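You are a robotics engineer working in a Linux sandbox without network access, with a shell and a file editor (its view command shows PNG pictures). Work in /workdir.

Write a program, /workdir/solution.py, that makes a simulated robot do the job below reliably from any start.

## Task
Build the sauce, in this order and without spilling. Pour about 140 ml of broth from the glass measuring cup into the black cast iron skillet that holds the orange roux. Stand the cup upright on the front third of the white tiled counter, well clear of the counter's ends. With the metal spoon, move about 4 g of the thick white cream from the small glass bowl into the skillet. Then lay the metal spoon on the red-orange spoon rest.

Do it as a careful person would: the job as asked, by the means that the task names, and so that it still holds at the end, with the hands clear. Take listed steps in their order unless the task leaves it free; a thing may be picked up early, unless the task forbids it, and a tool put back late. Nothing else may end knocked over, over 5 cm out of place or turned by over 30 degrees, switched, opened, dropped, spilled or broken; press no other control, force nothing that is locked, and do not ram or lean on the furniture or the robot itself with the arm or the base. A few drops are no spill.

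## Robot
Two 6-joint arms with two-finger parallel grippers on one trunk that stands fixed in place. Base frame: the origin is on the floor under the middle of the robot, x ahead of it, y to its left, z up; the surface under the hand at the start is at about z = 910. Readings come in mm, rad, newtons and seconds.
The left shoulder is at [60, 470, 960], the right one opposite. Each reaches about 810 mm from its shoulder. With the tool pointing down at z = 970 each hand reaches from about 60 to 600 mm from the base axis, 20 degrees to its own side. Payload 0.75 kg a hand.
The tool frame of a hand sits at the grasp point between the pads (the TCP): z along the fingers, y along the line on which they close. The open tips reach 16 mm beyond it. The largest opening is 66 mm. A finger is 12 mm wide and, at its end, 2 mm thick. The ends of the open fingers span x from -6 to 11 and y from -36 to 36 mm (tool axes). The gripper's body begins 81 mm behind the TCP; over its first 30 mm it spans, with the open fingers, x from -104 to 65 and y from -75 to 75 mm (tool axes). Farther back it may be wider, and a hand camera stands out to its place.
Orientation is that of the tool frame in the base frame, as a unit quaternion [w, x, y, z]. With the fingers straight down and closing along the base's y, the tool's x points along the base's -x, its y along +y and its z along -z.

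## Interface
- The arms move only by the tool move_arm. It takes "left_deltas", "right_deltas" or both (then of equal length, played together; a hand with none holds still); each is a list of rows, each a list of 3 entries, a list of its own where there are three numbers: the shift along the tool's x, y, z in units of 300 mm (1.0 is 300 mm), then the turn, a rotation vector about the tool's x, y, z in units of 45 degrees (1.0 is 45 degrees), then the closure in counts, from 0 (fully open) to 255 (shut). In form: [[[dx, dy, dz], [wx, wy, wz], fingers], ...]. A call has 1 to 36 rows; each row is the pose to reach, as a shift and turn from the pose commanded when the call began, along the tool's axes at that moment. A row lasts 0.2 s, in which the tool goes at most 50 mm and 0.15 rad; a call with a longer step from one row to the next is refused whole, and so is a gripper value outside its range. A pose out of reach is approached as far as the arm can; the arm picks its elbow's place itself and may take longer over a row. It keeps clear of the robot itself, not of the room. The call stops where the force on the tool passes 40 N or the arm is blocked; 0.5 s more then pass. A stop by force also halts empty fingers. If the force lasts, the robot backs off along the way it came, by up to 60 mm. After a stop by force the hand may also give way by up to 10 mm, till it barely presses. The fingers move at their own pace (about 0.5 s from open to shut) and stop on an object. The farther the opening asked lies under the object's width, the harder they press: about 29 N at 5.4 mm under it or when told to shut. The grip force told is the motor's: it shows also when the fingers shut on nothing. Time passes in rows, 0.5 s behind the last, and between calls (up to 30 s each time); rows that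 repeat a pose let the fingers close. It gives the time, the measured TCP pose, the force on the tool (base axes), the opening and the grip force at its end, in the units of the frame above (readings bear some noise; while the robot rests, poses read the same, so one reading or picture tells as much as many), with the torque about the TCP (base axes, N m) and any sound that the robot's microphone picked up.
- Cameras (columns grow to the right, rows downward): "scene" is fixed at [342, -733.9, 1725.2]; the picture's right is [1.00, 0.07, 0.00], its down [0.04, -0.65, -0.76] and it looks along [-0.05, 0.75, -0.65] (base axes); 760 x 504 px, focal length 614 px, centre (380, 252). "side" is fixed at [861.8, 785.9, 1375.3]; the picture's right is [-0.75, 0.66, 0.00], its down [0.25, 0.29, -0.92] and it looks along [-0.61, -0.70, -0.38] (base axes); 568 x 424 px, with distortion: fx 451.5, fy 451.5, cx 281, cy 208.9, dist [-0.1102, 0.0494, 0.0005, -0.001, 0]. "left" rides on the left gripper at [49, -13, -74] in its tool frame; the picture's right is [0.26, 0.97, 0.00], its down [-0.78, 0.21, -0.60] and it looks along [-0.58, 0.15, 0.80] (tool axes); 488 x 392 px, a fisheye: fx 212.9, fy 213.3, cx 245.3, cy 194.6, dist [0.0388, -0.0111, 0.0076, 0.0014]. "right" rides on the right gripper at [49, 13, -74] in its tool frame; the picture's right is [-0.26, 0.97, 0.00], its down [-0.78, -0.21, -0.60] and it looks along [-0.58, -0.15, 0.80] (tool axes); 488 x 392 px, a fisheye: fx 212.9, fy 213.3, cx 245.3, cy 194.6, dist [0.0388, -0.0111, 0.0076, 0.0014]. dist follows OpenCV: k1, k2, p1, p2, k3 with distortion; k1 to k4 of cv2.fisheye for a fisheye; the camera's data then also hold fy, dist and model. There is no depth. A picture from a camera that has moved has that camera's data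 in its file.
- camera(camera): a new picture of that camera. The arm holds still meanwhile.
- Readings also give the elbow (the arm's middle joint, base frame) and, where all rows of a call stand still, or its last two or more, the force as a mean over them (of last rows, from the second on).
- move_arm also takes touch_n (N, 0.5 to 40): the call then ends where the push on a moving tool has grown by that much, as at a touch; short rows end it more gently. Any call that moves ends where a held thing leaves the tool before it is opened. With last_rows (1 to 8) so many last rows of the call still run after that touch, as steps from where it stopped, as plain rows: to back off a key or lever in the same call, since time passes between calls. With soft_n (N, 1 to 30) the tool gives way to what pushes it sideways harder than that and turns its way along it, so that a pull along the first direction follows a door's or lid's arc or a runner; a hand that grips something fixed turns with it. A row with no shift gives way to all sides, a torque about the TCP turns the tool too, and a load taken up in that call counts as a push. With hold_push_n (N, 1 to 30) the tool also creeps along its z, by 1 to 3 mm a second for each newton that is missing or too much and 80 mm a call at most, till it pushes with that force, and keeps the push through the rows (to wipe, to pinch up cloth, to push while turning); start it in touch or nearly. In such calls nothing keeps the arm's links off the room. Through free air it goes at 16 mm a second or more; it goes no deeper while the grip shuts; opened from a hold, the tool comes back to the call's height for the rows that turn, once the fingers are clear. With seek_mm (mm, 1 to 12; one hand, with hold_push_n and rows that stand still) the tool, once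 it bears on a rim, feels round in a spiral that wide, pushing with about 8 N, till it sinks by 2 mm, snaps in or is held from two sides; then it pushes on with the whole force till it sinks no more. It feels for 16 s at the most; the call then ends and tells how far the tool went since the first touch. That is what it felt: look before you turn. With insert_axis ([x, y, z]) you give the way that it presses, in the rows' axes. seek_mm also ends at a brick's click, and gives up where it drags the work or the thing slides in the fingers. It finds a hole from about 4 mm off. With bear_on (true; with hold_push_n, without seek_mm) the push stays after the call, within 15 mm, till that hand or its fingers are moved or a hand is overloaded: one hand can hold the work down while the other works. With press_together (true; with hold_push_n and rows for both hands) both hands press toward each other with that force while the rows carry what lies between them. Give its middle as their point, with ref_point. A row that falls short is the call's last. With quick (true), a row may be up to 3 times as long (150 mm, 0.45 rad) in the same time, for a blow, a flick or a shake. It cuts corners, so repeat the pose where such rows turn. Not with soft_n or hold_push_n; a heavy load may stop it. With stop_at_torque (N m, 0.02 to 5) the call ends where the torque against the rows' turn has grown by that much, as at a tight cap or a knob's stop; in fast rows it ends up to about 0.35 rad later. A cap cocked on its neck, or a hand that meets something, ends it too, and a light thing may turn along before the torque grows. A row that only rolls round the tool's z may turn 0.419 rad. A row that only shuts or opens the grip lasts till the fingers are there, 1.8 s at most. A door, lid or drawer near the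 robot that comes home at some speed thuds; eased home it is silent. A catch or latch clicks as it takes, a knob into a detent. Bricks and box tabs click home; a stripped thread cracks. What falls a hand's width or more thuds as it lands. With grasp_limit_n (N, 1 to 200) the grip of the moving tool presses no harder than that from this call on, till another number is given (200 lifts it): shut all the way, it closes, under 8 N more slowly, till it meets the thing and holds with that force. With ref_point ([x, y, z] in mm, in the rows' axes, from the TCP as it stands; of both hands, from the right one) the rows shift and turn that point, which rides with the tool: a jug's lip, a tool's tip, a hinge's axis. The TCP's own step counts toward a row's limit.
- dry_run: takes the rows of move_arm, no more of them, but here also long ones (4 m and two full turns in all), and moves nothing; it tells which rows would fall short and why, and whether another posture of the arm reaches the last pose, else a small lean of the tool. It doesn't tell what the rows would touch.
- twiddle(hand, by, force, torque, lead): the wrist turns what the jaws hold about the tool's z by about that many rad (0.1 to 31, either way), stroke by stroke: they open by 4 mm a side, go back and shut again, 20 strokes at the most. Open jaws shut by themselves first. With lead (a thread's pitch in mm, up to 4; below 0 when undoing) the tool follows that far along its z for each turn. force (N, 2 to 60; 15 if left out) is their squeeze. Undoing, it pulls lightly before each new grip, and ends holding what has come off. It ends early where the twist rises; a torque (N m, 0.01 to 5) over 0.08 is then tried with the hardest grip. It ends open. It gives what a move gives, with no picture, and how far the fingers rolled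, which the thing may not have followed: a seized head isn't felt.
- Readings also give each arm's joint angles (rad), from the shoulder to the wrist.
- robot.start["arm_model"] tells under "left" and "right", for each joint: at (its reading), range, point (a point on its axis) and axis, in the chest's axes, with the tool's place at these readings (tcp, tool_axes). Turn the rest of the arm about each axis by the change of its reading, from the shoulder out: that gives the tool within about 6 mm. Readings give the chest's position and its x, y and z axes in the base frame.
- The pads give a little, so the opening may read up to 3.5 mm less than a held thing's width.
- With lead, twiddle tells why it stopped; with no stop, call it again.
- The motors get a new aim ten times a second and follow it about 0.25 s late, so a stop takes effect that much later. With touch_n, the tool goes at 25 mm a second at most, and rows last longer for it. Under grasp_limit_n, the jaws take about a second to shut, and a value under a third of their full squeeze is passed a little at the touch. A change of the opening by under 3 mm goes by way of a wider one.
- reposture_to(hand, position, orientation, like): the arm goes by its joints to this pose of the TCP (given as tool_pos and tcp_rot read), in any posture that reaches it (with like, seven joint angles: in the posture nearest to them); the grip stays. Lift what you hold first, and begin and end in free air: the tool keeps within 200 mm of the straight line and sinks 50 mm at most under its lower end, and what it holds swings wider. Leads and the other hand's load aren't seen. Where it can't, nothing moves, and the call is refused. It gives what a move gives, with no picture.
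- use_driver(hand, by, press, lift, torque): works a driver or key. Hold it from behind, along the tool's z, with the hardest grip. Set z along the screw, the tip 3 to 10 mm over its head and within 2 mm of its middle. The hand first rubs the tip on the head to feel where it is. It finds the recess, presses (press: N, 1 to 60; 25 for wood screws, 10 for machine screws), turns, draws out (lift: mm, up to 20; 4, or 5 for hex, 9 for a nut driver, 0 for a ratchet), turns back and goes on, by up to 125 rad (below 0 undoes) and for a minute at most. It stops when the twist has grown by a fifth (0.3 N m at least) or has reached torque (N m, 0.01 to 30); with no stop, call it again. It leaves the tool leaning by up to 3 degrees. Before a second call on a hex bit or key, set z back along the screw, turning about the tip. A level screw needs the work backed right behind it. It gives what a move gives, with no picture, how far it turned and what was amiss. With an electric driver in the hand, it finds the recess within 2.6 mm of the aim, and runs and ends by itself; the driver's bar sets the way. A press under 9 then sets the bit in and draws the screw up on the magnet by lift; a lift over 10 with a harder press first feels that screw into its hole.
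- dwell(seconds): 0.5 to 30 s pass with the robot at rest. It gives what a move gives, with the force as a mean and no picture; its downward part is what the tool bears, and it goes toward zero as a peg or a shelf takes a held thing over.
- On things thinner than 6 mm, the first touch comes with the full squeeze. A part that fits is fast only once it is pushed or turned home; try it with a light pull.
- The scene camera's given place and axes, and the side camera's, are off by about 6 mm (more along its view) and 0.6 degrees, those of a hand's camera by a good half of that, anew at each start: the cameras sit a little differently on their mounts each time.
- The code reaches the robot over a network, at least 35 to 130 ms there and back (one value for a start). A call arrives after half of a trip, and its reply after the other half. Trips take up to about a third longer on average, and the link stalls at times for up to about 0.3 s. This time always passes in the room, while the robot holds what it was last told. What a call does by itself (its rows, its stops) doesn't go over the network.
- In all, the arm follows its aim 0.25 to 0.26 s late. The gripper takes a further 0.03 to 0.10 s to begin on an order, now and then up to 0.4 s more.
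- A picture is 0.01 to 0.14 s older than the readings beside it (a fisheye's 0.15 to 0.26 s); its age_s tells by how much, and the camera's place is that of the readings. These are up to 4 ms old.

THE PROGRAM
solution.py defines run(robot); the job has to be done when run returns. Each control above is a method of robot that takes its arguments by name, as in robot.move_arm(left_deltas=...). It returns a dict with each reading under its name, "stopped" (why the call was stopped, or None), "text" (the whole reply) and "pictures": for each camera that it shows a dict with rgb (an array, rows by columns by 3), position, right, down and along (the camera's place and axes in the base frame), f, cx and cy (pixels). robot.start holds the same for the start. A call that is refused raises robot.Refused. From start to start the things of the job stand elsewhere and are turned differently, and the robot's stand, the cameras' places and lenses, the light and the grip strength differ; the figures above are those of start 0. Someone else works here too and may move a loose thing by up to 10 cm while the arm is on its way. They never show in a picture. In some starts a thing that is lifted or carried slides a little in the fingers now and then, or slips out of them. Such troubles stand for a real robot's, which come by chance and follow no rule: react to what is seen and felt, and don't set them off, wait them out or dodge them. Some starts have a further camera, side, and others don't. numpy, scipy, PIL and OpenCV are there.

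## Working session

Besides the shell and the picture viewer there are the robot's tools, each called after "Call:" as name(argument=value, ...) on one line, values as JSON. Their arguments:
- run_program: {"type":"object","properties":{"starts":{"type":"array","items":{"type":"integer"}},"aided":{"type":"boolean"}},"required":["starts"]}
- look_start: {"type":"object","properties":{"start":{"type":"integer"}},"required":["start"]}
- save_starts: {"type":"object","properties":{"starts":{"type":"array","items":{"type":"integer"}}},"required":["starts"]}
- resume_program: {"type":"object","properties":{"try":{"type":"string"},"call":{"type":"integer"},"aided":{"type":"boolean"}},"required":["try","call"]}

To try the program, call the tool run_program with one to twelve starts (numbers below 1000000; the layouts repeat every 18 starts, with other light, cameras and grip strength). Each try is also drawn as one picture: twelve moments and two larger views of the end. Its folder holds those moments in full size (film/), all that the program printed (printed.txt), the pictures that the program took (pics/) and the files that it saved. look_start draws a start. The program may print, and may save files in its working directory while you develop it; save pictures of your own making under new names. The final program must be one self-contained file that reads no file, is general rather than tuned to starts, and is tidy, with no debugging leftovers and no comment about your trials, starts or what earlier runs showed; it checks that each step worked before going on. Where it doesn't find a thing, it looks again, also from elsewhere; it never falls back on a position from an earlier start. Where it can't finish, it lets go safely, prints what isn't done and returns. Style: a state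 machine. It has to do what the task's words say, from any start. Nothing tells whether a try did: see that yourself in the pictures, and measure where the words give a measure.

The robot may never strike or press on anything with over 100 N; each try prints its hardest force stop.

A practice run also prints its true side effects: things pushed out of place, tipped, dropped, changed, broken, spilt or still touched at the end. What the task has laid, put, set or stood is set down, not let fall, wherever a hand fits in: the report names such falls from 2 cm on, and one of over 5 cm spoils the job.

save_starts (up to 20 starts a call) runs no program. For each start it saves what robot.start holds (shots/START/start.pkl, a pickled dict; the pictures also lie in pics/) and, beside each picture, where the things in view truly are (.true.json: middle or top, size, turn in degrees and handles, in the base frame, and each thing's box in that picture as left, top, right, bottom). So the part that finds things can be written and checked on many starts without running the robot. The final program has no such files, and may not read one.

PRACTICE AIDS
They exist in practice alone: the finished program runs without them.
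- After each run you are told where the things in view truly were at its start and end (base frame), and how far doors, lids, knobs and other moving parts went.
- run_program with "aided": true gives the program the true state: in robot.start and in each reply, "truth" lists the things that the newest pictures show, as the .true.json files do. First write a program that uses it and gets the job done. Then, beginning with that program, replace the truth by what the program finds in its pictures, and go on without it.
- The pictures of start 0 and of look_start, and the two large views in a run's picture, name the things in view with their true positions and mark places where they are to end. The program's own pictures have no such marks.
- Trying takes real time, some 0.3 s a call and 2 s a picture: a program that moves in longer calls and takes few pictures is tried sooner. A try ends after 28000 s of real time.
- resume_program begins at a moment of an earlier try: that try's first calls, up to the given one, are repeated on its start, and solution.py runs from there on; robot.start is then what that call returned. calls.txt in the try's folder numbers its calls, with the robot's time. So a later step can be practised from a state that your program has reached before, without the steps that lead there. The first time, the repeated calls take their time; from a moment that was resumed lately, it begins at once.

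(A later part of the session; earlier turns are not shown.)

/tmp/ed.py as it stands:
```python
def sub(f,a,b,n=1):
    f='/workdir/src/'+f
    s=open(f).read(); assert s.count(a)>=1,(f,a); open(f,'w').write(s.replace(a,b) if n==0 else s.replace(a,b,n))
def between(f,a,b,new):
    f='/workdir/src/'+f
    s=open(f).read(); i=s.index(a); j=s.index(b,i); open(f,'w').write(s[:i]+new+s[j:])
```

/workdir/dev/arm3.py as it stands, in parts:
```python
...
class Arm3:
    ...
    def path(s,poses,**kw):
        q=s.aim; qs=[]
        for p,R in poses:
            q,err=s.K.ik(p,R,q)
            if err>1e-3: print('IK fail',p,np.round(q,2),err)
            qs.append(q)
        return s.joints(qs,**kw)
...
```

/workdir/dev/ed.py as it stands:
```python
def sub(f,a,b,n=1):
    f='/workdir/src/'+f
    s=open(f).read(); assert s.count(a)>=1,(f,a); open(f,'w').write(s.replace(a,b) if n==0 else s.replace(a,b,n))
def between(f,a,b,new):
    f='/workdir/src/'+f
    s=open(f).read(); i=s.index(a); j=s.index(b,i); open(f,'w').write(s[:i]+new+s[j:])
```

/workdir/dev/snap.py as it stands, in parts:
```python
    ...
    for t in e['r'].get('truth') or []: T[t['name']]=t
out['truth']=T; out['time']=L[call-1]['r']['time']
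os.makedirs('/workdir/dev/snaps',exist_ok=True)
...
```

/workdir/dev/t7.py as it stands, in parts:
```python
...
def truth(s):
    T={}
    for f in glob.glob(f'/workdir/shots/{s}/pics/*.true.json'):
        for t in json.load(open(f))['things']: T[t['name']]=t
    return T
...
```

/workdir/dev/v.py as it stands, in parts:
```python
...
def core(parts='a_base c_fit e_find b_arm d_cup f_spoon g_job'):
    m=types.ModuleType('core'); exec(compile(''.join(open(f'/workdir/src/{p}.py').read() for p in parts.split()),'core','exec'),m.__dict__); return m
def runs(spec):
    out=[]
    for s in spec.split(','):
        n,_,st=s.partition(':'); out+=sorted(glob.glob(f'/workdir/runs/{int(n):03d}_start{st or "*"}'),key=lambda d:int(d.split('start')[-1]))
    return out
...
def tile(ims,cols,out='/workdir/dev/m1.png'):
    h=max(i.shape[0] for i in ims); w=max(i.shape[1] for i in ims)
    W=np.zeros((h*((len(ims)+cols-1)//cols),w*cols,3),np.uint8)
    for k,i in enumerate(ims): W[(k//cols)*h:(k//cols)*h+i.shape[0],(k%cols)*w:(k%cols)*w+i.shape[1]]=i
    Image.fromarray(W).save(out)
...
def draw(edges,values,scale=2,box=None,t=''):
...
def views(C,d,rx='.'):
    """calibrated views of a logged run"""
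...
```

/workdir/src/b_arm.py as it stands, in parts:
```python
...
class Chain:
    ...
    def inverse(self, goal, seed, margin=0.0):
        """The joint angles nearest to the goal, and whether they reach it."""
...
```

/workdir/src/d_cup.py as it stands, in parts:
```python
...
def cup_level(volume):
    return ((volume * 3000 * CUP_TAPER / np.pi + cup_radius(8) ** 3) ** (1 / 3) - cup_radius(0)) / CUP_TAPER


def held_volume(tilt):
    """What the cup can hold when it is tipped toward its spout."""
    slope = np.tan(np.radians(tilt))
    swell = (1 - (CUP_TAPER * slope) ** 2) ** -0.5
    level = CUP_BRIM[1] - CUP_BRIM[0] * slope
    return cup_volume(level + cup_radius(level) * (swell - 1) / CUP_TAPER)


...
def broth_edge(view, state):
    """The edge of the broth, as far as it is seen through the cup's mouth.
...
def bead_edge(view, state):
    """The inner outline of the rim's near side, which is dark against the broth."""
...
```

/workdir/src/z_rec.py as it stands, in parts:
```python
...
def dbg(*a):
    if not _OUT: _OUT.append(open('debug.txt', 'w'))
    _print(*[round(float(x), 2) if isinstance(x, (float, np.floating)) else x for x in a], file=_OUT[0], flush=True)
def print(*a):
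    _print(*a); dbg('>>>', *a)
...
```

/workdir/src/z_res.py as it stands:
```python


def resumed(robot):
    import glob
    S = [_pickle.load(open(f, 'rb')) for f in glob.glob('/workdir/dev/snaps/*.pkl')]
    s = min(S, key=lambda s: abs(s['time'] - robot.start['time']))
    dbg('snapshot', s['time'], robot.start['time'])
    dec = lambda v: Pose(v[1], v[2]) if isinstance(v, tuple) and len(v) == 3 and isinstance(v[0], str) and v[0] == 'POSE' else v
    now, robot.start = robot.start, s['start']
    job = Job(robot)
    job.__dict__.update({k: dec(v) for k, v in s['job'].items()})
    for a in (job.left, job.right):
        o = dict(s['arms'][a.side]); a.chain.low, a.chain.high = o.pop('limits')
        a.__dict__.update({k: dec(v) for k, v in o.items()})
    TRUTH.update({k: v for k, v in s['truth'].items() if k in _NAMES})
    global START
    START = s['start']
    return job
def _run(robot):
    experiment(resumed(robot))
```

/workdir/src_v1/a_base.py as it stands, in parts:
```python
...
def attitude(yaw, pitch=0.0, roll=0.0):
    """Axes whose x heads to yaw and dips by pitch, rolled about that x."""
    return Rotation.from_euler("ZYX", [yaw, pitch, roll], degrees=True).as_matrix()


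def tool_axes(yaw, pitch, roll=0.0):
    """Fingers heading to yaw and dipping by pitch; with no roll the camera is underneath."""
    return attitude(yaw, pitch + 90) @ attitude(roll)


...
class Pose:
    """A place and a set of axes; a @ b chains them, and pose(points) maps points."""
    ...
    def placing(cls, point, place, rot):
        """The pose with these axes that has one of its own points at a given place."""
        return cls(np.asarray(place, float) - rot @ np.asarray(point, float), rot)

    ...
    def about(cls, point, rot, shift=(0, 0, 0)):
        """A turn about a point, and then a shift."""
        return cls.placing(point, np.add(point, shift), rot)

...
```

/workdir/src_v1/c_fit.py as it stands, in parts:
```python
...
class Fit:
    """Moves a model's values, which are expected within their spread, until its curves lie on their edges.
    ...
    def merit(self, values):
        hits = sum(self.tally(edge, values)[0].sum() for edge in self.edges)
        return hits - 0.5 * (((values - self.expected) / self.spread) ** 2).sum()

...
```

Call:
resume_program(try="026_start9", call=32, aided=true)

```text
start 9: the program crashed; ended at 51 s after 0 calls; force stops 0; side effects: none; picture: runs/027_start9/film.png
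truly, at the start (base frame, mm): measuring cup middle [370.0, -160.0, 959.0], turned -135.0 degrees; cast iron skillet middle [315.0, 15.0, 935.0], turned -135.0 degrees; front counter top [350.0, -70.0, 910.0], turned -90.0 degrees; spoon middle [319.0, 386.0, 919.0], turned -162.0 degrees; prep bowl middle [380.0, 260.0, 932.0], turned -90.0 degrees; spoon rest middle [370.0, 557.0, 917.0], turned 128.0 degrees; roasted chilli middle [543.0, -496.0, 938.0], turned 50.0 degrees; roasted chilli middle [546.0, -391.0, 938.0], turned -52.0 degrees; roasted chilli middle [609.0, -525.0, 938.0], turned 125.0 degrees; roasted chilli middle [616.0, -411.0, 939.0], turned -110.0 degrees; wooden board middle [615.0, -515.0, 919.0], turned -89.0 degrees; roasted chilli middle [678.0, -512.0, 937.0], turned 68.0 degrees; shrimp piece middle [670.0, 345.0, 936.0], turned 179.0 degrees; shrimp piece middle [674.0, 292.0, 935.0], turned -102.0 degrees; sausage half slice middle [656.0, 412.0, 935.0], turned -178.0 degrees
truly, at the end (base frame, mm): measuring cup middle [370.0, -160.0, 959.0], turned -135.0 degrees; cast iron skillet middle [315.0, 15.0, 935.0], turned -135.0 degrees; front counter top [350.0, -70.0, 910.0], turned -90.0 degrees; spoon middle [319.0, 386.0, 919.0], turned -162.0 degrees; prep bowl middle [380.0, 260.0, 932.0], turned -90.0 degrees; spoon rest middle [370.0, 557.0, 917.0], turned 128.0 degrees; cooker dial middle [668.0, -174.0, 977.0], turned to 0.0 degrees (shut 0.0, open 120.0); roasted chilli middle [546.0, -391.0, 938.0], turned -52.0 degrees; roasted chilli middle [616.0, -411.0, 939.0], turned -110.0 degrees; roasted chilli middle [543.0, -496.0, 938.0], turned 50.0 degrees; roasted chilli middle [684.0, -389.0, 936.0], turned -78.0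 degrees; pasta bowl middle [714.0, 47.0, 945.0], turned -90.0 degrees; pasta bowl middle [714.0, 47.0, 933.0], turned -90.0 degrees
truly, parts that move: top drawer slides from 0 (shut) to 475 (open) mm: 0 at the start, 0 to 0 on the way, 0 at the end; cooker dial turns from 0 (shut) to 120 (open) degrees: 0 at the start, 0 to 0 on the way, 0 at the end
Traceback (most recent call last):
  File "solution.py", line 1424, in run
    _run(Recorder(robot))
    ~~~~^^^^^^^^^^^^^^^^^
  File "solution.py", line 1350, in run
    Job(robot).run()
    ~~~^^^^^^^
  File "solution.py", line 1418, in init
    _init(s, robot); JOBS[:] = [s]
    ~~~~~^^^^^^^^^^
  File "solution.py", line 897, in __init__
    self.right, self.left = Arm(robot, "right"), Arm(robot, "left")
                                                 ~~~^^^^^^^^^^^^^^^
  File "solution.py", line 567, in __init__
    picture = robot.start["pictures"][side]
              ~~~~~~~~~~~~~~~~~~~~~~~^^^^^^
KeyError: 'left'

Traceback (most recent call last):
  File "solution.py", line 1429, in run
    _pickle.dump({a.side: (a.offsets, a.mount.pos, a.mount.rot) for a in (JOBS[0].left, JOBS[0].right)}, open('cal.pkl', 'wb'))
                                                                          ~~~~^^^
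IndexError: list index out of range
```

```bash
cd /workdir; sed -i "s/out\['time'\]=L\[call-1\]\['r'\]\['time'\]/out['time']=[e['r']['time'] for e in L[:call] if 'time' in e['r']][-1]; out['text']=L[call-1]['r']['text']/" dev/snap.py; python - <<'E'
import sys; sys.path.insert(0,'/workdir/dev')
from ed import *
sub('z_res.py',"""    s = min(S, key=lambda s: abs(s['time'] - robot.start['time']))
    dbg('snapshot', s['time'], robot.start['time'])
""","""    import difflib
    s = max(S, key=lambda s: difflib.SequenceMatcher(None, s['text'][:700], robot.start['text'][:700]).ratio())
    print('snapshot', s['time'], robot.start.get('time'))
""")
E
python dev/snap.py 26 9 32 && ./build.sh z_rec.py z_res.py x3.py; tail -3 solution.py
```

```text
saved 51.1 check_cup camera
        arm.go(home.shifted(-5 * heading(c.yaw)), step=10, learn=False)
        arm.grip = 130; arm.send([arm.commanded] * 4, grasp_limit_n=200)
        arm.go(arm.goal() @ Pose([0, 0, -45]))
```

Call:
resume_program(try="026_start9", call=32, aided=true)

```text
start 9: the program ran to its end; ended at 246 s after 125 calls; force stops 0; side effects: none; picture: runs/028_start9/film.png
truly, at the start (base frame, mm): measuring cup middle [370.0, -160.0, 959.0], turned -135.0 degrees; cast iron skillet middle [315.0, 15.0, 935.0], turned -135.0 degrees; front counter top [350.0, -70.0, 910.0], turned -90.0 degrees; spoon middle [319.0, 386.0, 919.0], turned -162.0 degrees; prep bowl middle [380.0, 260.0, 932.0], turned -90.0 degrees; spoon rest middle [370.0, 557.0, 917.0], turned 128.0 degrees; roasted chilli middle [543.0, -496.0, 938.0], turned 50.0 degrees; roasted chilli middle [546.0, -391.0, 938.0], turned -52.0 degrees; roasted chilli middle [609.0, -525.0, 938.0], turned 125.0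 degrees; roasted chilli middle [616.0, -411.0, 939.0], turned -110.0 degrees; wooden board middle [615.0, -515.0, 919.0], turned -89.0 degrees; roasted chilli middle [678.0, -512.0, 937.0], turned 68.0 degrees; shrimp piece middle [670.0, 345.0, 936.0], turned 179.0 degrees; shrimp piece middle [674.0, 292.0, 935.0], turned -102.0 degrees; sausage half slice middle [656.0, 412.0, 935.0], turned -178.0 degrees
truly, at the end (base frame, mm): measuring cup middle [347.0, -125.0, 959.0], turned -127.0 degrees; cast iron skillet middle [315.0, 15.0, 935.0], turned -135.0 degrees; front counter top [350.0, -70.0, 910.0], turned -90.0 degrees; spoon middle [319.0, 386.0, 919.0], turned -162.0 degrees; prep bowl middle [380.0, 260.0, 932.0], turned -90.0 degrees; spoon rest middle [370.0, 557.0, 917.0], turned 128.0 degrees; roasted chilli middle [546.0, -391.0, 938.0], turned -52.0 degrees; cooker dial middle [668.0, -174.0, 977.0], turned to 0.0 degrees (shut 0.0, open 120.0); roasted chilli middle [616.0, -411.0, 939.0], turned -110.0 degrees; roasted chilli middle [543.0, -496.0, 938.0], turned 50.0 degrees; roasted chilli middle [684.0, -389.0, 936.0], turned -78.0 degrees
truly, parts that move: cooker dial turns from 0 (shut) to 120 (open) degrees: 0 at the start, 0 to 0 on the way, 0 at the end
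snapshot 51.1 51.2
err [-9.16  0.35  3.65]
p60 z34 s4 tip [-44.5  -1.3  32.1] w4.2 F33.1 200:3/4.2 13:3/4.2 8:11/5.0
p60 z39 s1 tip [-45.   -2.2  39.3] w4.2 F33.1 200:3/4.2 13:3/4.5 8:11/5.0
p60 z45 s1 tip [-45.7  -2.6  47. ] w4.5 F32.8 200:3/4.5 13:3/4.8 8:11/5.3
p57 z34 s0 tip [-44.5  -2.8  32.5] w4.8 F32.8 200:3/4.5 13:3/4.8 8:12/5.3
p57 z39 s0 tip [-45.6  -2.8  38.9] w4.2 F33.6 200:3/4.2 13:3/4.8 8:12/5.3
p57 z45 s0 tip [-45.8  -2.6  47.1] w4.8 F33.1 200:3/4.5 13:3/5.0 8:12/5.6
p54 z36 s0 tip [-44.5  -3.1  35.9] w4.5 F32.0 200:2/4.5 13:3/4.8 8:12/5.3
p54 z42 s0 tip [-45.9  -3.3  42.5] w4.5 F33.0 200:3/4.5 13:3/5.0 8:13/5.3
p54 z48 s3 tip [-47.6  -2.2  49.8] w5.0 F33.0 200:5/5.0 13:10/5.3
p51 z42 s0 tip [-45.5  -2.9  40.1] w4.5 F32.6 200:3/4.5 13:4/5.0 8:13/5.3
p51 z48 s0 tip [-47.1  -3.5  49.8] w5.0 F33.0 200:3/5.0 13:11/5.3
wall 722 began 17:32:42
```

```bash
cd /workdir/dev; cat > t26.py <<'E'
from v import *
C=core()
ims=[]
for d in runs(sys.argv[1]):
    V=[v for v in views(C,d,'r:(take_cup$|.*watch_cup)') if v.e['width']<8]
    for v in V[:8]:
        j=v.e['job']; hold=C.Pose(*j['cup_hold']) if 'cup_hold' in j else C.Pose.placing(C.FINGERTIP, [-45.8, 0, 34], C.tool_axes(0, 60, 180)).inverse()
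        def state(x): return v.tool@hold@C.Pose.about(C.CUP_BAR,C.attitude(*x[3:6]),x[:3]),x[6],x[7:]
        f=C.Fit([C.broth_edge(v,state),C.bead_edge(v,state)],[0,0,0,0,0,0,j['level'],0,0],[0.6, 0.3, 0.6, 1.5, 1.5, 0.3,4,.02,.02])
        ims.append(draw(f.edges,f.values,1.5,(60,0,380,215),f"{v.name[:5]} {np.array(f.support)} L{f.values[6]:.1f} tilt {state(f.values)[0].pitch:.1f}/{v.truth['measuring cup']['tilt']}"))
tile(ims,4)
E
python t26.py 26:1,26:5,26:12
```

```text
(no output)
```

View /workdir/dev/m1.png

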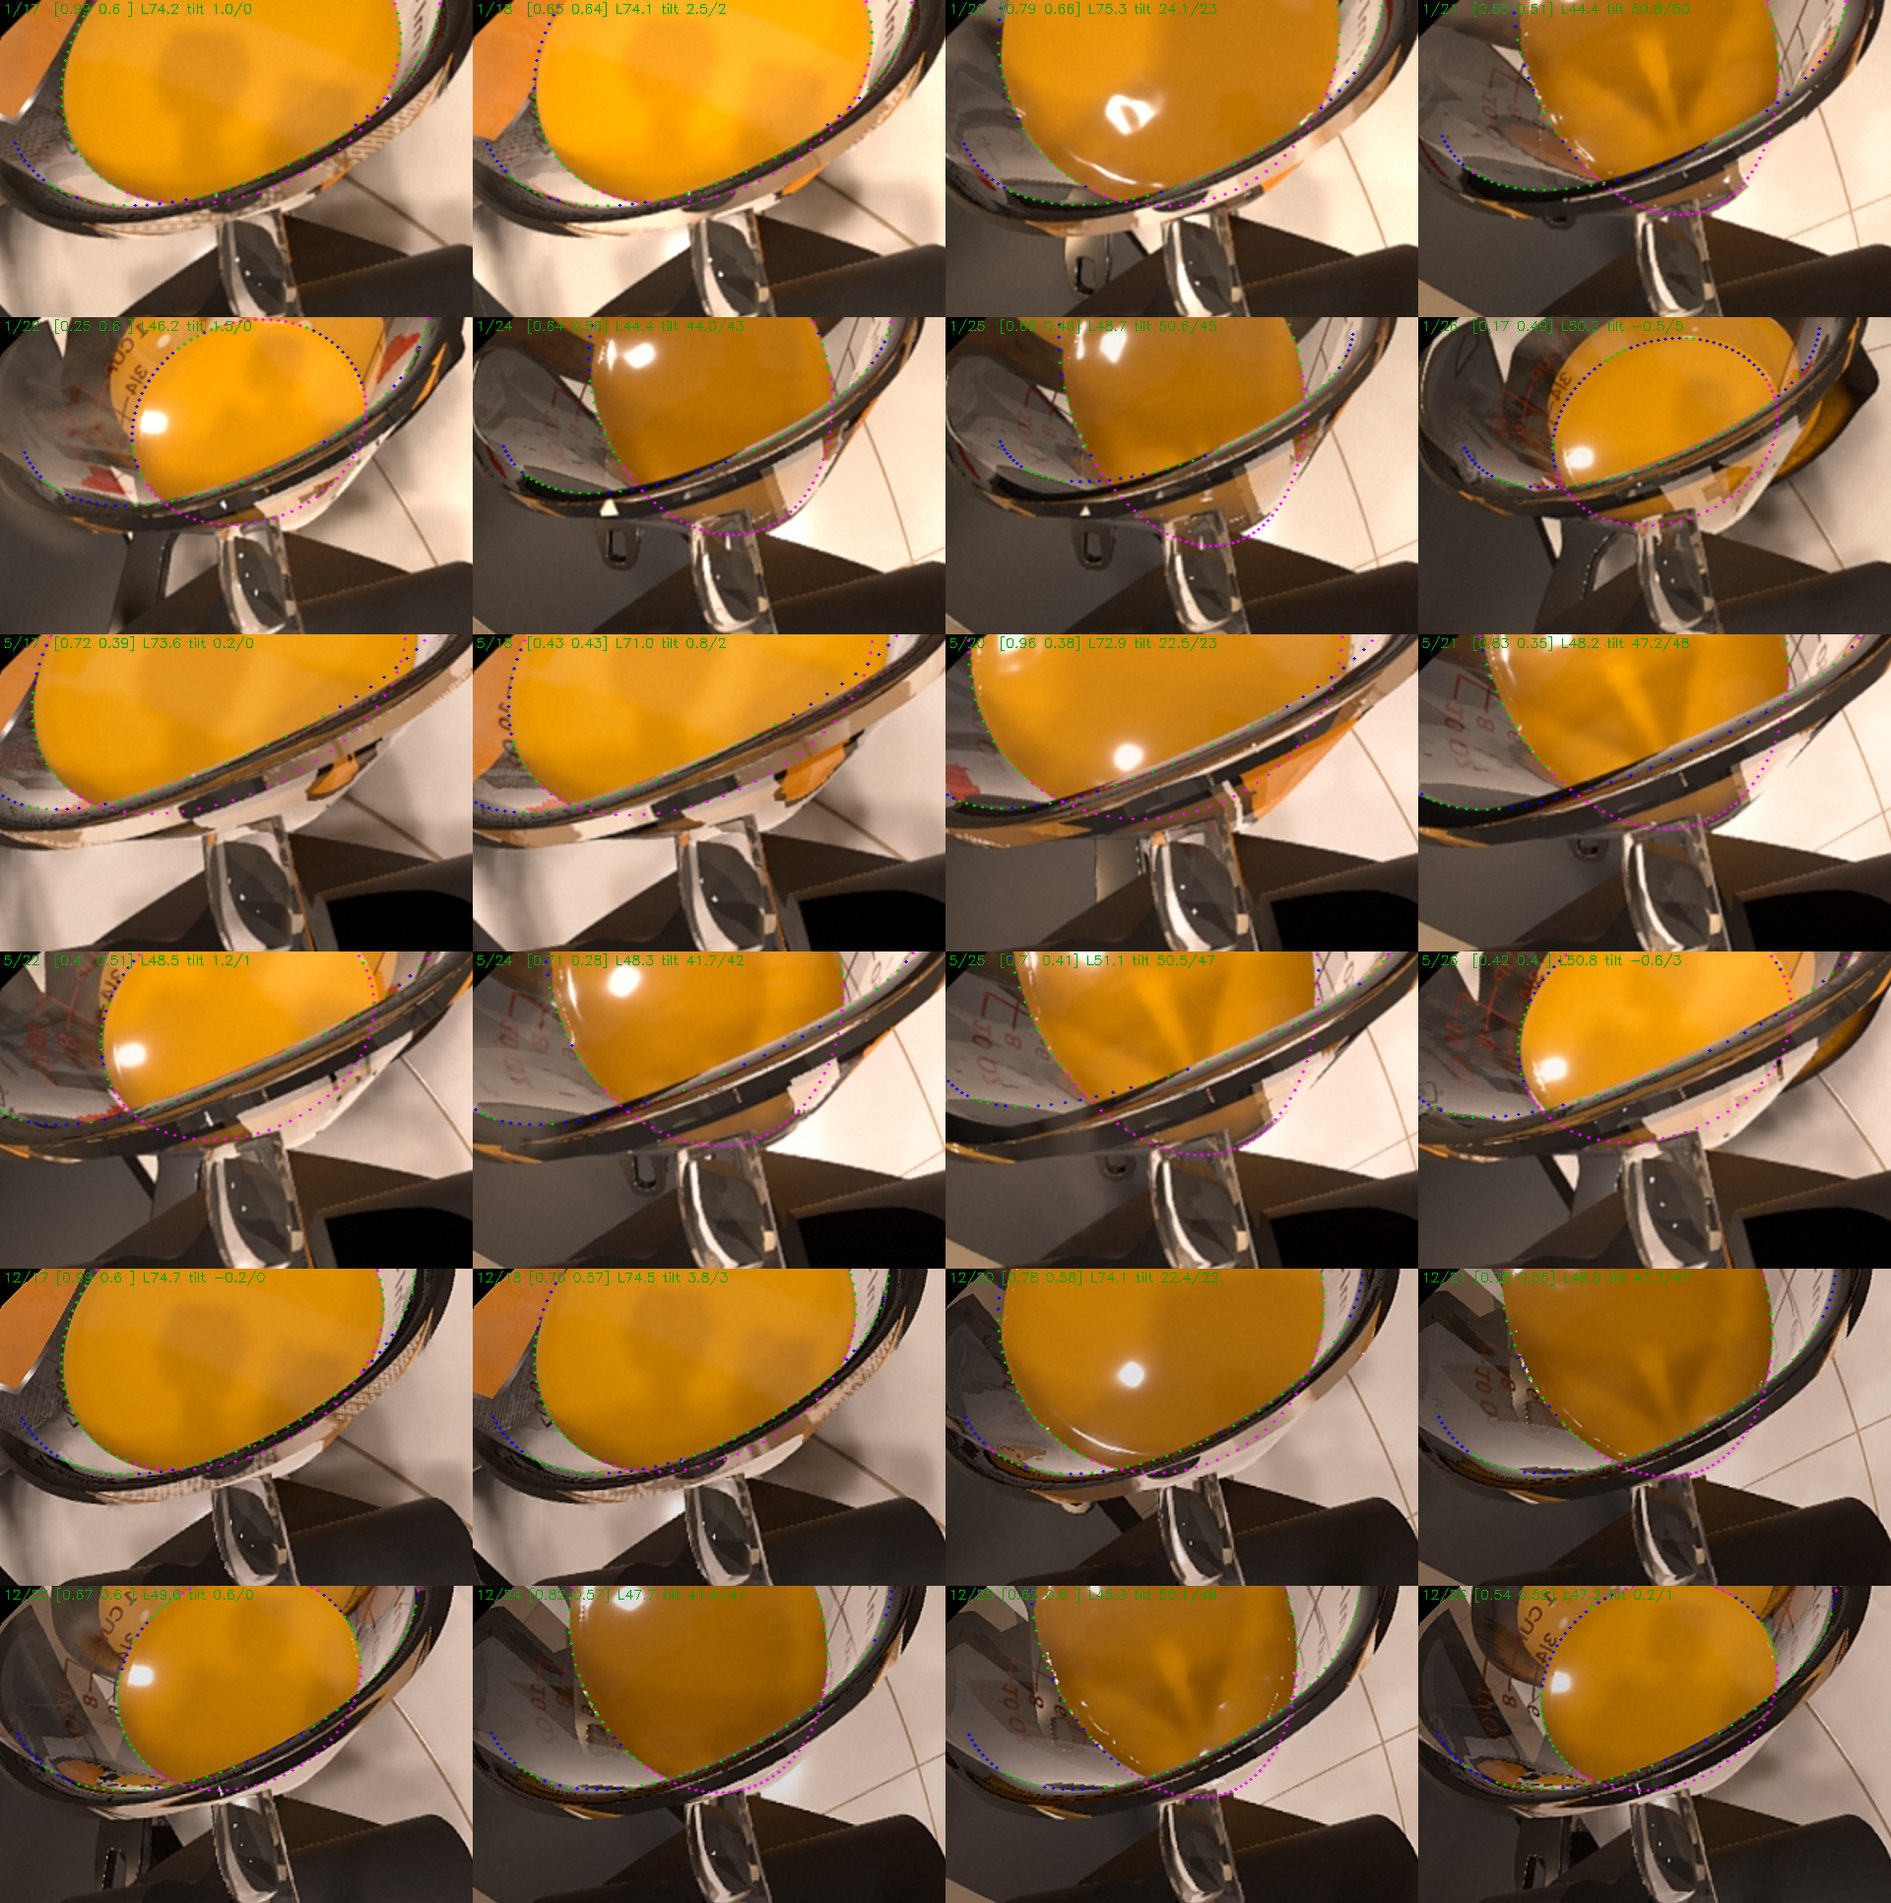

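```bash
cd /workdir/dev; cat > t27.py <<'E'
from v import *
import time
C=core()
NARROW,WIDE=[0.6, 0.3, 0.8, 1.5, 1.5, 0.3],[1.5,0.5,4,2,7,0.5]
def fit(v,hold,level,ls,spread,pivot):
    def held(x): return hold@C.Pose.about(pivot,C.attitude(*x[3:6]),x[:3])
    def state(x): return v.tool@held(x),x[6],x[7:]
    f=C.Fit([C.broth_edge(v,state),C.bead_edge(v,state)],[0,0,0,0,0,0,level,0,0],[*spread,ls,.015,.015])
    return held(f.values),f.values[6],np.sqrt(np.prod(f.support)),f.merit(f.values)
for d in runs(sys.argv[1]):
    V=[v for v in views(C,d,'r:(take_cup$|.*watch_cup)') if v.e['width']<8]
    G=C.Pose.placing(C.FINGERTIP, [-45.8, 0, 34], C.tool_axes(0, 60 if '026' in d else 51, 180))
    hold=None; 
    for v in V[:12]:
        j=v.e['job']
        if v.e['tag']=='take_cup':
            level=j['level']; poured=False
            hold,_,s,_=fit(v,G.inverse(),level,.2,[2,1,2,3,.4,.3],C.CUP_BAR); print(v.name,round(s,2),hold.inverse()(C.FINGERTIP)); continue
        tilt=(v.tool@hold).pitch
        if tilt>44: poured=True; level=min(level,C.cup_level(C.held_volume(tilt+1.5)))
        ls=3 if poured else .3
        t0=time.time()
        a=fit(v,hold,level,ls,NARROW,C.CUP_BAR); t1=time.time()-t0; b=fit(v,hold,level,ls,WIDE,np.array([-50,0,45.]))
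        print('  ',v.name[:12].ljust(12),'true',v.truth['measuring cup']['tilt'],'w',v.e['width'],f'prior {tilt:.1f} L{level:.1f}',*[f"| {(v.tool@h).pitch:5.1f} L{l:.1f} s{s:.2f} m{m:.0f} {h.inverse()(C.FINGERTIP).round(0)}" for h,l,s,m in(a,b)],round(t1,2))
        c=b if b[3]>a[3]+6 else a
        if c[2]>.45 and not(poured and tilt<20 and 'pour' in v.e['tag']): hold=c[0]; level=c[1] if poured else level
E
python t27.py 26:1,26:4,26:5,26:12,26:16,24:1,24:4,24:16
```

```text
1/17 take_cup 0.72 [-45.97   0.2   34.78]
   1/18 take_cu true 2 w 4.0 prior 2.2 L73.4 |   2.2 L73.5 s0.62 m46 [-46.   0.  35.] |   2.0 L73.5 s0.63 m47 [-46.   0.  35.] 0.1
   1/20 pour.wa true 23 w 4.0 prior 22.9 L73.4 |  23.0 L73.5 s0.65 m47 [-46.   0.  35.] |  23.7 L73.4 s0.68 m48 [-45.   0.  34.] 0.1
   1/21 pour.wa true 50 w 4.0 prior 47.1 L48.7 |  50.7 L44.1 s0.52 m28 [-45.   0.  36.] |  50.5 L44.5 s0.51 m32 [-45.   0.  36.] 0.1
   1/22 pour.wa true 0 w 4.0 prior 0.9 L44.1 |   1.2 L45.7 s0.38 m39 [-45.   0.  36.] |   1.4 L45.7 s0.39 m39 [-45.   0.  36.] 0.1
   1/24 pour.wa true 43 w 4.3 prior 41.0 L44.1 |  43.9 L43.9 s0.61 m34 [-45.   0.  37.] |  44.2 L43.4 s0.61 m40 [-44.   0.  36.] 0.1
   1/25 pour.wa true 45 w 4.3 prior 45.9 L43.9 |  45.9 L42.9 s0.66 m40 [-45.   0.  36.] |  46.2 L42.7 s0.67 m41 [-44.   0.  36.] 0.1
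   1/26 pour.wa true 5 w 4.3 prior -3.9 L42.9 |  -4.6 L42.6 s0.23 m30 [-45.   0.  35.] |  -4.0 L42.7 s0.25 m31 [-44.   0.  34.] 0.1
   1/27 stand_c true 6 w 4.3 prior -5.4 L42.9 |  -5.7 L43.8 s0.67 m61 [-45.  -0.  35.] |  -5.9 L43.2 s0.67 m62 [-45.   0.  35.] 0.1
4/17 take_cup 0.63 [-46.03  -0.07  33.46]
   4/18 take_cu true 2 w 4.2 prior 1.9 L73.6 |   2.2 L73.5 s0.51 m36 [-46.  -0.  33.] |   2.5 L73.5 s0.51 m37 [-45.  -0.  33.] 0.09
   4/20 pour.wa true 23 w 4.2 prior 22.6 L73.6 |  23.1 L73.6 s0.52 m36 [-45.   0.  34.] |  23.3 L73.6 s0.53 m36 [-45.  -0.  34.] 0.09
   4/21 pour.wa true 47 w 4.0 prior 47.0 L48.9 |  47.7 L48.5 s0.55 m32 [-45.  -0.  34.] |  48.3 L48.1 s0.58 m33 [-44.  -0.  33.] 0.09
   4/22 pour.wa true 0 w 4.0 prior 1.1 L48.5 |   1.2 L49.5 s0.41 m35 [-45.  -0.  33.] |   1.3 L49.3 s0.41 m36 [-45.  -0.  33.] 0.09
   4/24 pour.wa true 40 w 4.0 prior 41.1 L48.5 |  40.5 L47.5 s0.56 m35 [-45.  -0.  32.] |  41.6 L47.4 s0.64 m40 [-44.  -0.  32.] 0.09
   4/25 pour.wa true 47 w 4.0 prior 47.6 L47.5 |  48.7 L45.6 s0.63 m32 [-44.  -0.  33.] |  48.9 L45.6 s0.61 m32 [-44.  -0.  33.] 0.09
   4/26 pour.wa true 2 w 4.0 prior -1.5 L45.6 |  -1.3 L47.9 s0.40 m36 [-44.  -0.  33.] |  -1.3 L47.8 s0.40 m36 [-44.  -0.  33.] 0.09
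   4/27 stand_c true 1 w 4.3 prior -2.5 L45.6 |  -1.5 L43.6 s0.62 m53 [-45.  -0.  33.] |   0.0 L43.9 s0.81 m66 [-45.  -0.  32.] 0.09
5/17 take_cup 0.54 [-46.3   -0.43  33.54]
   5/18 take_cu true 2 w 4.4 prior 1.5 L73.5 |   2.3 L73.5 s0.40 m21 [-46.  -0.  34.] |   2.2 L73.5 s0.40 m21 [-46.  -0.  34.] 0.09
   5/20 pour.wa true 23 w 4.4 prior 22.5 L73.5 |  22.4 L73.5 s0.60 m26 [-46.  -0.  34.] |  23.2 L73.5 s0.66 m27 [-45.  -0.  31.] 0.09
   5/21 pour.wa true 48 w 4.4 prior 47.3 L48.5 |  47.2 L48.0 s0.54 m25 [-46.  -0.  33.] |  47.3 L46.8 s0.56 m25 [-46.  -0.  32.] 0.09
   5/22 pour.wa true 1 w 4.4 prior 0.7 L48.0 |   1.1 L48.4 s0.45 m27 [-46.  -0.  33.] |   1.6 L50.3 s0.43 m26 [-46.  -0.  35.] 0.09
   5/24 pour.wa true 42 w 4.1 prior 41.4 L48.0 |  41.2 L47.5 s0.47 m22 [-46.  -0.  32.] |  41.8 L46.3 s0.57 m27 [-45.  -0.  31.] 0.09
   5/25 pour.wa true 47 w 4.1 prior 46.7 L47.5 |  46.6 L45.6 s0.64 m27 [-46.  -0.  32.] |  46.9 L45.5 s0.62 m26 [-46.  -0.  31.] 0.09
   5/26 pour.wa true 3 w 4.1 prior -3.5 L45.6 |  -3.7 L46.1 s0.47 m27 [-46.  -0.  31.] |  -2.2 L50.1 s0.52 m29 [-47.  -0.  35.] 0.09
   5/27 stand_c true 3 w 4.1 prior -4.1 L45.6 |  -4.2 L45.9 s0.50 m28 [-46.  -0.  31.] |  -4.0 L44.5 s0.60 m32 [-45.  -0.  29.] 0.1
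12/17 take_cup 0.73 [-45.12  -0.1   31.98]
   12/18 take_c true 3 w 4.3 prior 3.0 L73.5 |   3.3 L73.6 s0.65 m49 [-45.  -0.  32.] |   3.6 L73.6 s0.64 m48 [-45.  -0.  32.] 0.09
   12/20 pour.w true 22 w 4.3 prior 22.1 L73.5 |  22.3 L73.6 s0.67 m47 [-45.  -0.  32.] |  22.4 L73.6 s0.67 m47 [-44.  -0.  32.] 0.09
   12/21 pour.w true 47 w 4.3 prior 47.3 L48.4 |  47.7 L48.0 s0.65 m46 [-44.  -0.  32.] |  47.8 L48.6 s0.68 m47 [-44.  -0.  33.] 0.09
   12/22 pour.w true 0 w 4.3 prior 1.0 L48.0 |   0.7 L49.3 s0.64 m55 [-45.  -0.  31.] |   0.9 L48.8 s0.64 m55 [-44.  -0.  31.] 0.1
   12/24 pour.w true 41 w 4.3 prior 41.6 L48.0 |  41.8 L48.5 s0.69 m50 [-44.  -0.  33.] |  41.8 L49.0 s0.70 m50 [-44.  -0.  33.] 0.1
   12/25 pour.w true 48 w 4.3 prior 49.3 L45.1 |  49.4 L45.1 s0.67 m46 [-44.  -0.  33.] |  48.9 L45.3 s0.64 m44 [-45.  -0.  33.] 0.1
   12/26 pour.w true 1 w 4.3 prior 0.5 L45.1 |   0.1 L47.0 s0.59 m52 [-44.   0.  32.] |   0.2 L46.4 s0.60 m55 [-44.   0.  31.] 0.09
   12/28 pour.w true 43 w 4.3 prior 43.8 L45.1 |  44.1 L46.4 s0.74 m51 [-44.  -0.  33.] |  43.1 L43.6 s0.76 m52 [-44.   0.  30.] 0.09
   12/29 pour.w true 49 w 4.3 prior 50.5 L42.9 |  50.8 L43.1 s0.63 m44 [-44.  -0.  33.] |  50.5 L43.2 s0.63 m44 [-44.  -0.  33.] 0.11
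   12/30 pour.w true 1 w 4.3 prior 0.7 L43.1 |   0.1 L45.2 s0.56 m49 [-44.   0.  32.] |   0.4 L44.7 s0.59 m54 [-44.   0.  31.] 0.1
   12/31 stand_ true 2 w 4.3 prior -0.3 L43.1 |  -1.1 L45.7 s0.78 m72 [-45.   0.  33.] |  -1.3 L44.7 s0.78 m71 [-45.   0.  32.] 0.1
16/17 take_cup 0.66 [-45.65   0.33  34.56]
   16/18 take_c true 2 w 4.0 prior 1.6 L73.2 |   2.0 L73.2 s0.56 m49 [-46.   0.  35.] |   1.6 L73.4 s0.60 m52 [-46.   0.  35.] 0.09
   16/20 pour.w true 23 w 4.0 prior 22.6 L73.2 |  22.8 L73.2 s0.48 m41 [-45.   0.  35.] |  22.8 L73.2 s0.49 m41 [-45.   0.  35.] 0.09
   16/21 pour.w true 47 w 4.0 prior 47.4 L48.2 |  48.5 L47.5 s0.71 m56 [-45.   0.  36.] |  48.3 L48.2 s0.69 m56 [-45.   0.  37.] 0.09
   16/22 pour.w true 0 w 4.0 prior 1.0 L47.5 |   0.1 L48.6 s0.55 m59 [-45.   0.  35.] |   0.1 L48.3 s0.55 m59 [-45.   0.  35.] 0.09
   16/24 pour.w true 42 w 4.0 prior 42.5 L47.5 |  42.7 L48.5 s0.61 m51 [-45.   0.  36.] |  42.4 L49.1 s0.63 m54 [-45.   0.  37.] 0.09
   16/25 pour.w true 48 w 4.0 prior 49.4 L44.8 |  49.2 L45.9 s0.70 m56 [-45.   0.  37.] |  48.9 L46.2 s0.70 m57 [-45.   0.  37.] 0.09
   16/26 pour.w true 0 w 4.0 prior 0.6 L45.9 |   0.2 L47.6 s0.52 m59 [-45.   0.  36.] |  -0.1 L46.3 s0.54 m61 [-45.   0.  35.] 0.09
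   16/28 pour.w true 44 w 4.0 prior 44.4 L45.9 |  44.3 L46.5 s0.65 m54 [-45.  -0.  37.] |  44.2 L46.8 s0.66 m55 [-45.  -0.  37.] 0.09
   16/29 pour.w true 50 w 4.0 prior 50.5 L43.0 |  50.0 L43.0 s0.64 m53 [-46.  -0.  37.] |  50.0 L43.0 s0.64 m53 [-46.  -0.  37.] 0.09
   16/30 pour.w true 1 w 4.0 prior 0.7 L43.0 |   0.9 L45.1 s0.54 m61 [-46.   0.  36.] |   0.5 L43.2 s0.55 m62 [-45.   0.  35.] 0.09
   16/31 stand_ true 0 w 4.0 prior -0.0 L43.0 |  -0.0 L45.4 s0.82 m96 [-46.   0.  37.] |   0.0 L45.3 s0.81 m95 [-46.   0.  36.] 0.09
1/37 take_cup 0.48 [-47.39   0.09  35.07]
   1/38 take_cu true 12 w 5.3 prior 1.0 L73.6 |   1.3 L73.6 s0.00 m19 [-48.   1.  34.] |  12.3 L73.6 s0.47 m29 [-47.   0.  42.] 0.09
   1/39 pour.wa true 57 w 5.0 prior -5.9 L73.6 |  -6.2 L73.6 s0.00 m2 [-47.  -0.  41.] |  -3.5 L73.6 s0.00 m8 [-47.   0.  34.] 0.09
4/9 take_cup 0.53 [-46.97   0.45  34.77]
   4/10 take_cu true 11 w 5.2 prior 1.3 L73.3 |   1.8 L73.3 s0.00 m17 [-47.   1.  34.] |  13.7 L73.2 s0.65 m39 [-43.   0.  38.] 0.1
   4/11 pour.wa true 55 w 5.7 prior -1.5 L73.3 |  -1.4 L73.2 s0.02 m1 [-43.   0.  38.] |   0.1 L73.3 s0.03 m2 [-43.   0.  37.] 0.1
   4/12 let_go. true 37 w 5.3 prior -1.7 L73.3 |  -1.4 L73.2 s0.04 m3 [-42.   0.  39.] |  -3.7 L73.2 s0.09 m6 [-43.   0.  40.] 0.1
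16/9 take_cup 0.62 [-45.46   0.28  33.43]
   16/10 take_c true 3 w 5.4 prior 1.8 L73.0 |   3.6 L72.9 s0.40 m29 [-45.  -0.  33.] |   4.7 L72.9 s0.46 m34 [-43.   0.  33.] 0.1
   16/11 pour.w true 4 w 5.4 prior -5.4 L73.0 |  -2.4 L72.9 s0.69 m47 [-44.  -0.  34.] |  -1.2 L72.9 s0.67 m48 [-43.   0.  34.] 0.1
   16/12 pour.w true 15 w 5.4 prior 15.6 L73.0 |  15.3 L73.0 s0.59 m40 [-44.   0.  34.] |  15.7 L73.0 s0.58 m40 [-44.  -0.  34.] 0.1
   16/13 pour.w true 35 w 5.4 prior 36.1 L73.0 |  36.8 L73.0 s0.04 m27 [-44.   0.  34.] |  36.7 L73.0 s0.08 m27 [-44.   0.  34.] 0.1
   16/14 let_go true 4 w 5.0 prior -3.7 L73.0 |  -3.6 L73.0 s0.21 m32 [-45.   0.  33.] |  -3.5 L73.0 s0.22 m35 [-44.   0.  33.] 0.1
```

```bash
cd /workdir; ls; ls src dev runs | head -150; wc -l src/*.py; cat build.sh
```

```text
build.sh
dev
pics
runs
shots
solution.py
src
src_v1
start0
dev:
__pycache__
arm3.py
cal.py
crop.py
cup.png
cupm.py
cupm2.py
cupm3.py
d.sh
des.py
ed.py
fake.py
fake2.py
fing.py
lib.py
list.py
m1.png
m2.png
manh.py
mont.py
multi.py
pics.py
rect.py
scenes0.png
scenes1.png
scenes2.png
snap.py
snaps
sp.py
t1.py
t10.py
t11.py
t12.py
t13.py
t14.py
t15.py
t16.py
t17.py
t18.py
t19.py
t2.py
t20.py
t21.py
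t22.py
t23.py
t24.py
t25.py
t26.py
t27.py
t3.py
t4.py
t5.py
t6.py
t7.py
t8.py
t9.py
v.py

runs:
002_start0
003_start7
004_start7
005_start7
006_start7
007_start7
008_start7
009_start7
010_start7
011_start7
012_start7
013_start7
014_start7
015_start7
016_start7
017_start7
018_start7
019_start7
020_start7
021_start7
022_start7
023_start0
023_start16
023_start2
023_start8
024_start1
024_start12
024_start16
024_start4
024_start5
024_start9
025_start1
025_start12
025_start16
025_start4
026_start1
026_start12
026_start16
026_start4
026_start5
026_start9
027_start9
028_start9

src:
a_base.py
b_arm.py
c_fit.py
d_cup.py
e_find.py
f_spoon.py
g_job.py
x1.py
x2.py
x3.py
z_rec.py
z_res.py
  177 src/a_base.py
  268 src/b_arm.py
  148 src/c_fit.py
  114 src/d_cup.py
  120 src/e_find.py
   52 src/f_spoon.py
  471 src/g_job.py
   69 src/x1.py
   40 src/x2.py
   36 src/x3.py
   80 src/z_rec.py
   21 src/z_res.py
 1596 total
#!/bin/sh
cd /workdir/src; cat a_base.py c_fit.py e_find.py b_arm.py d_cup.py f_spoon.py g_job.py "$@" > ../solution.py
```

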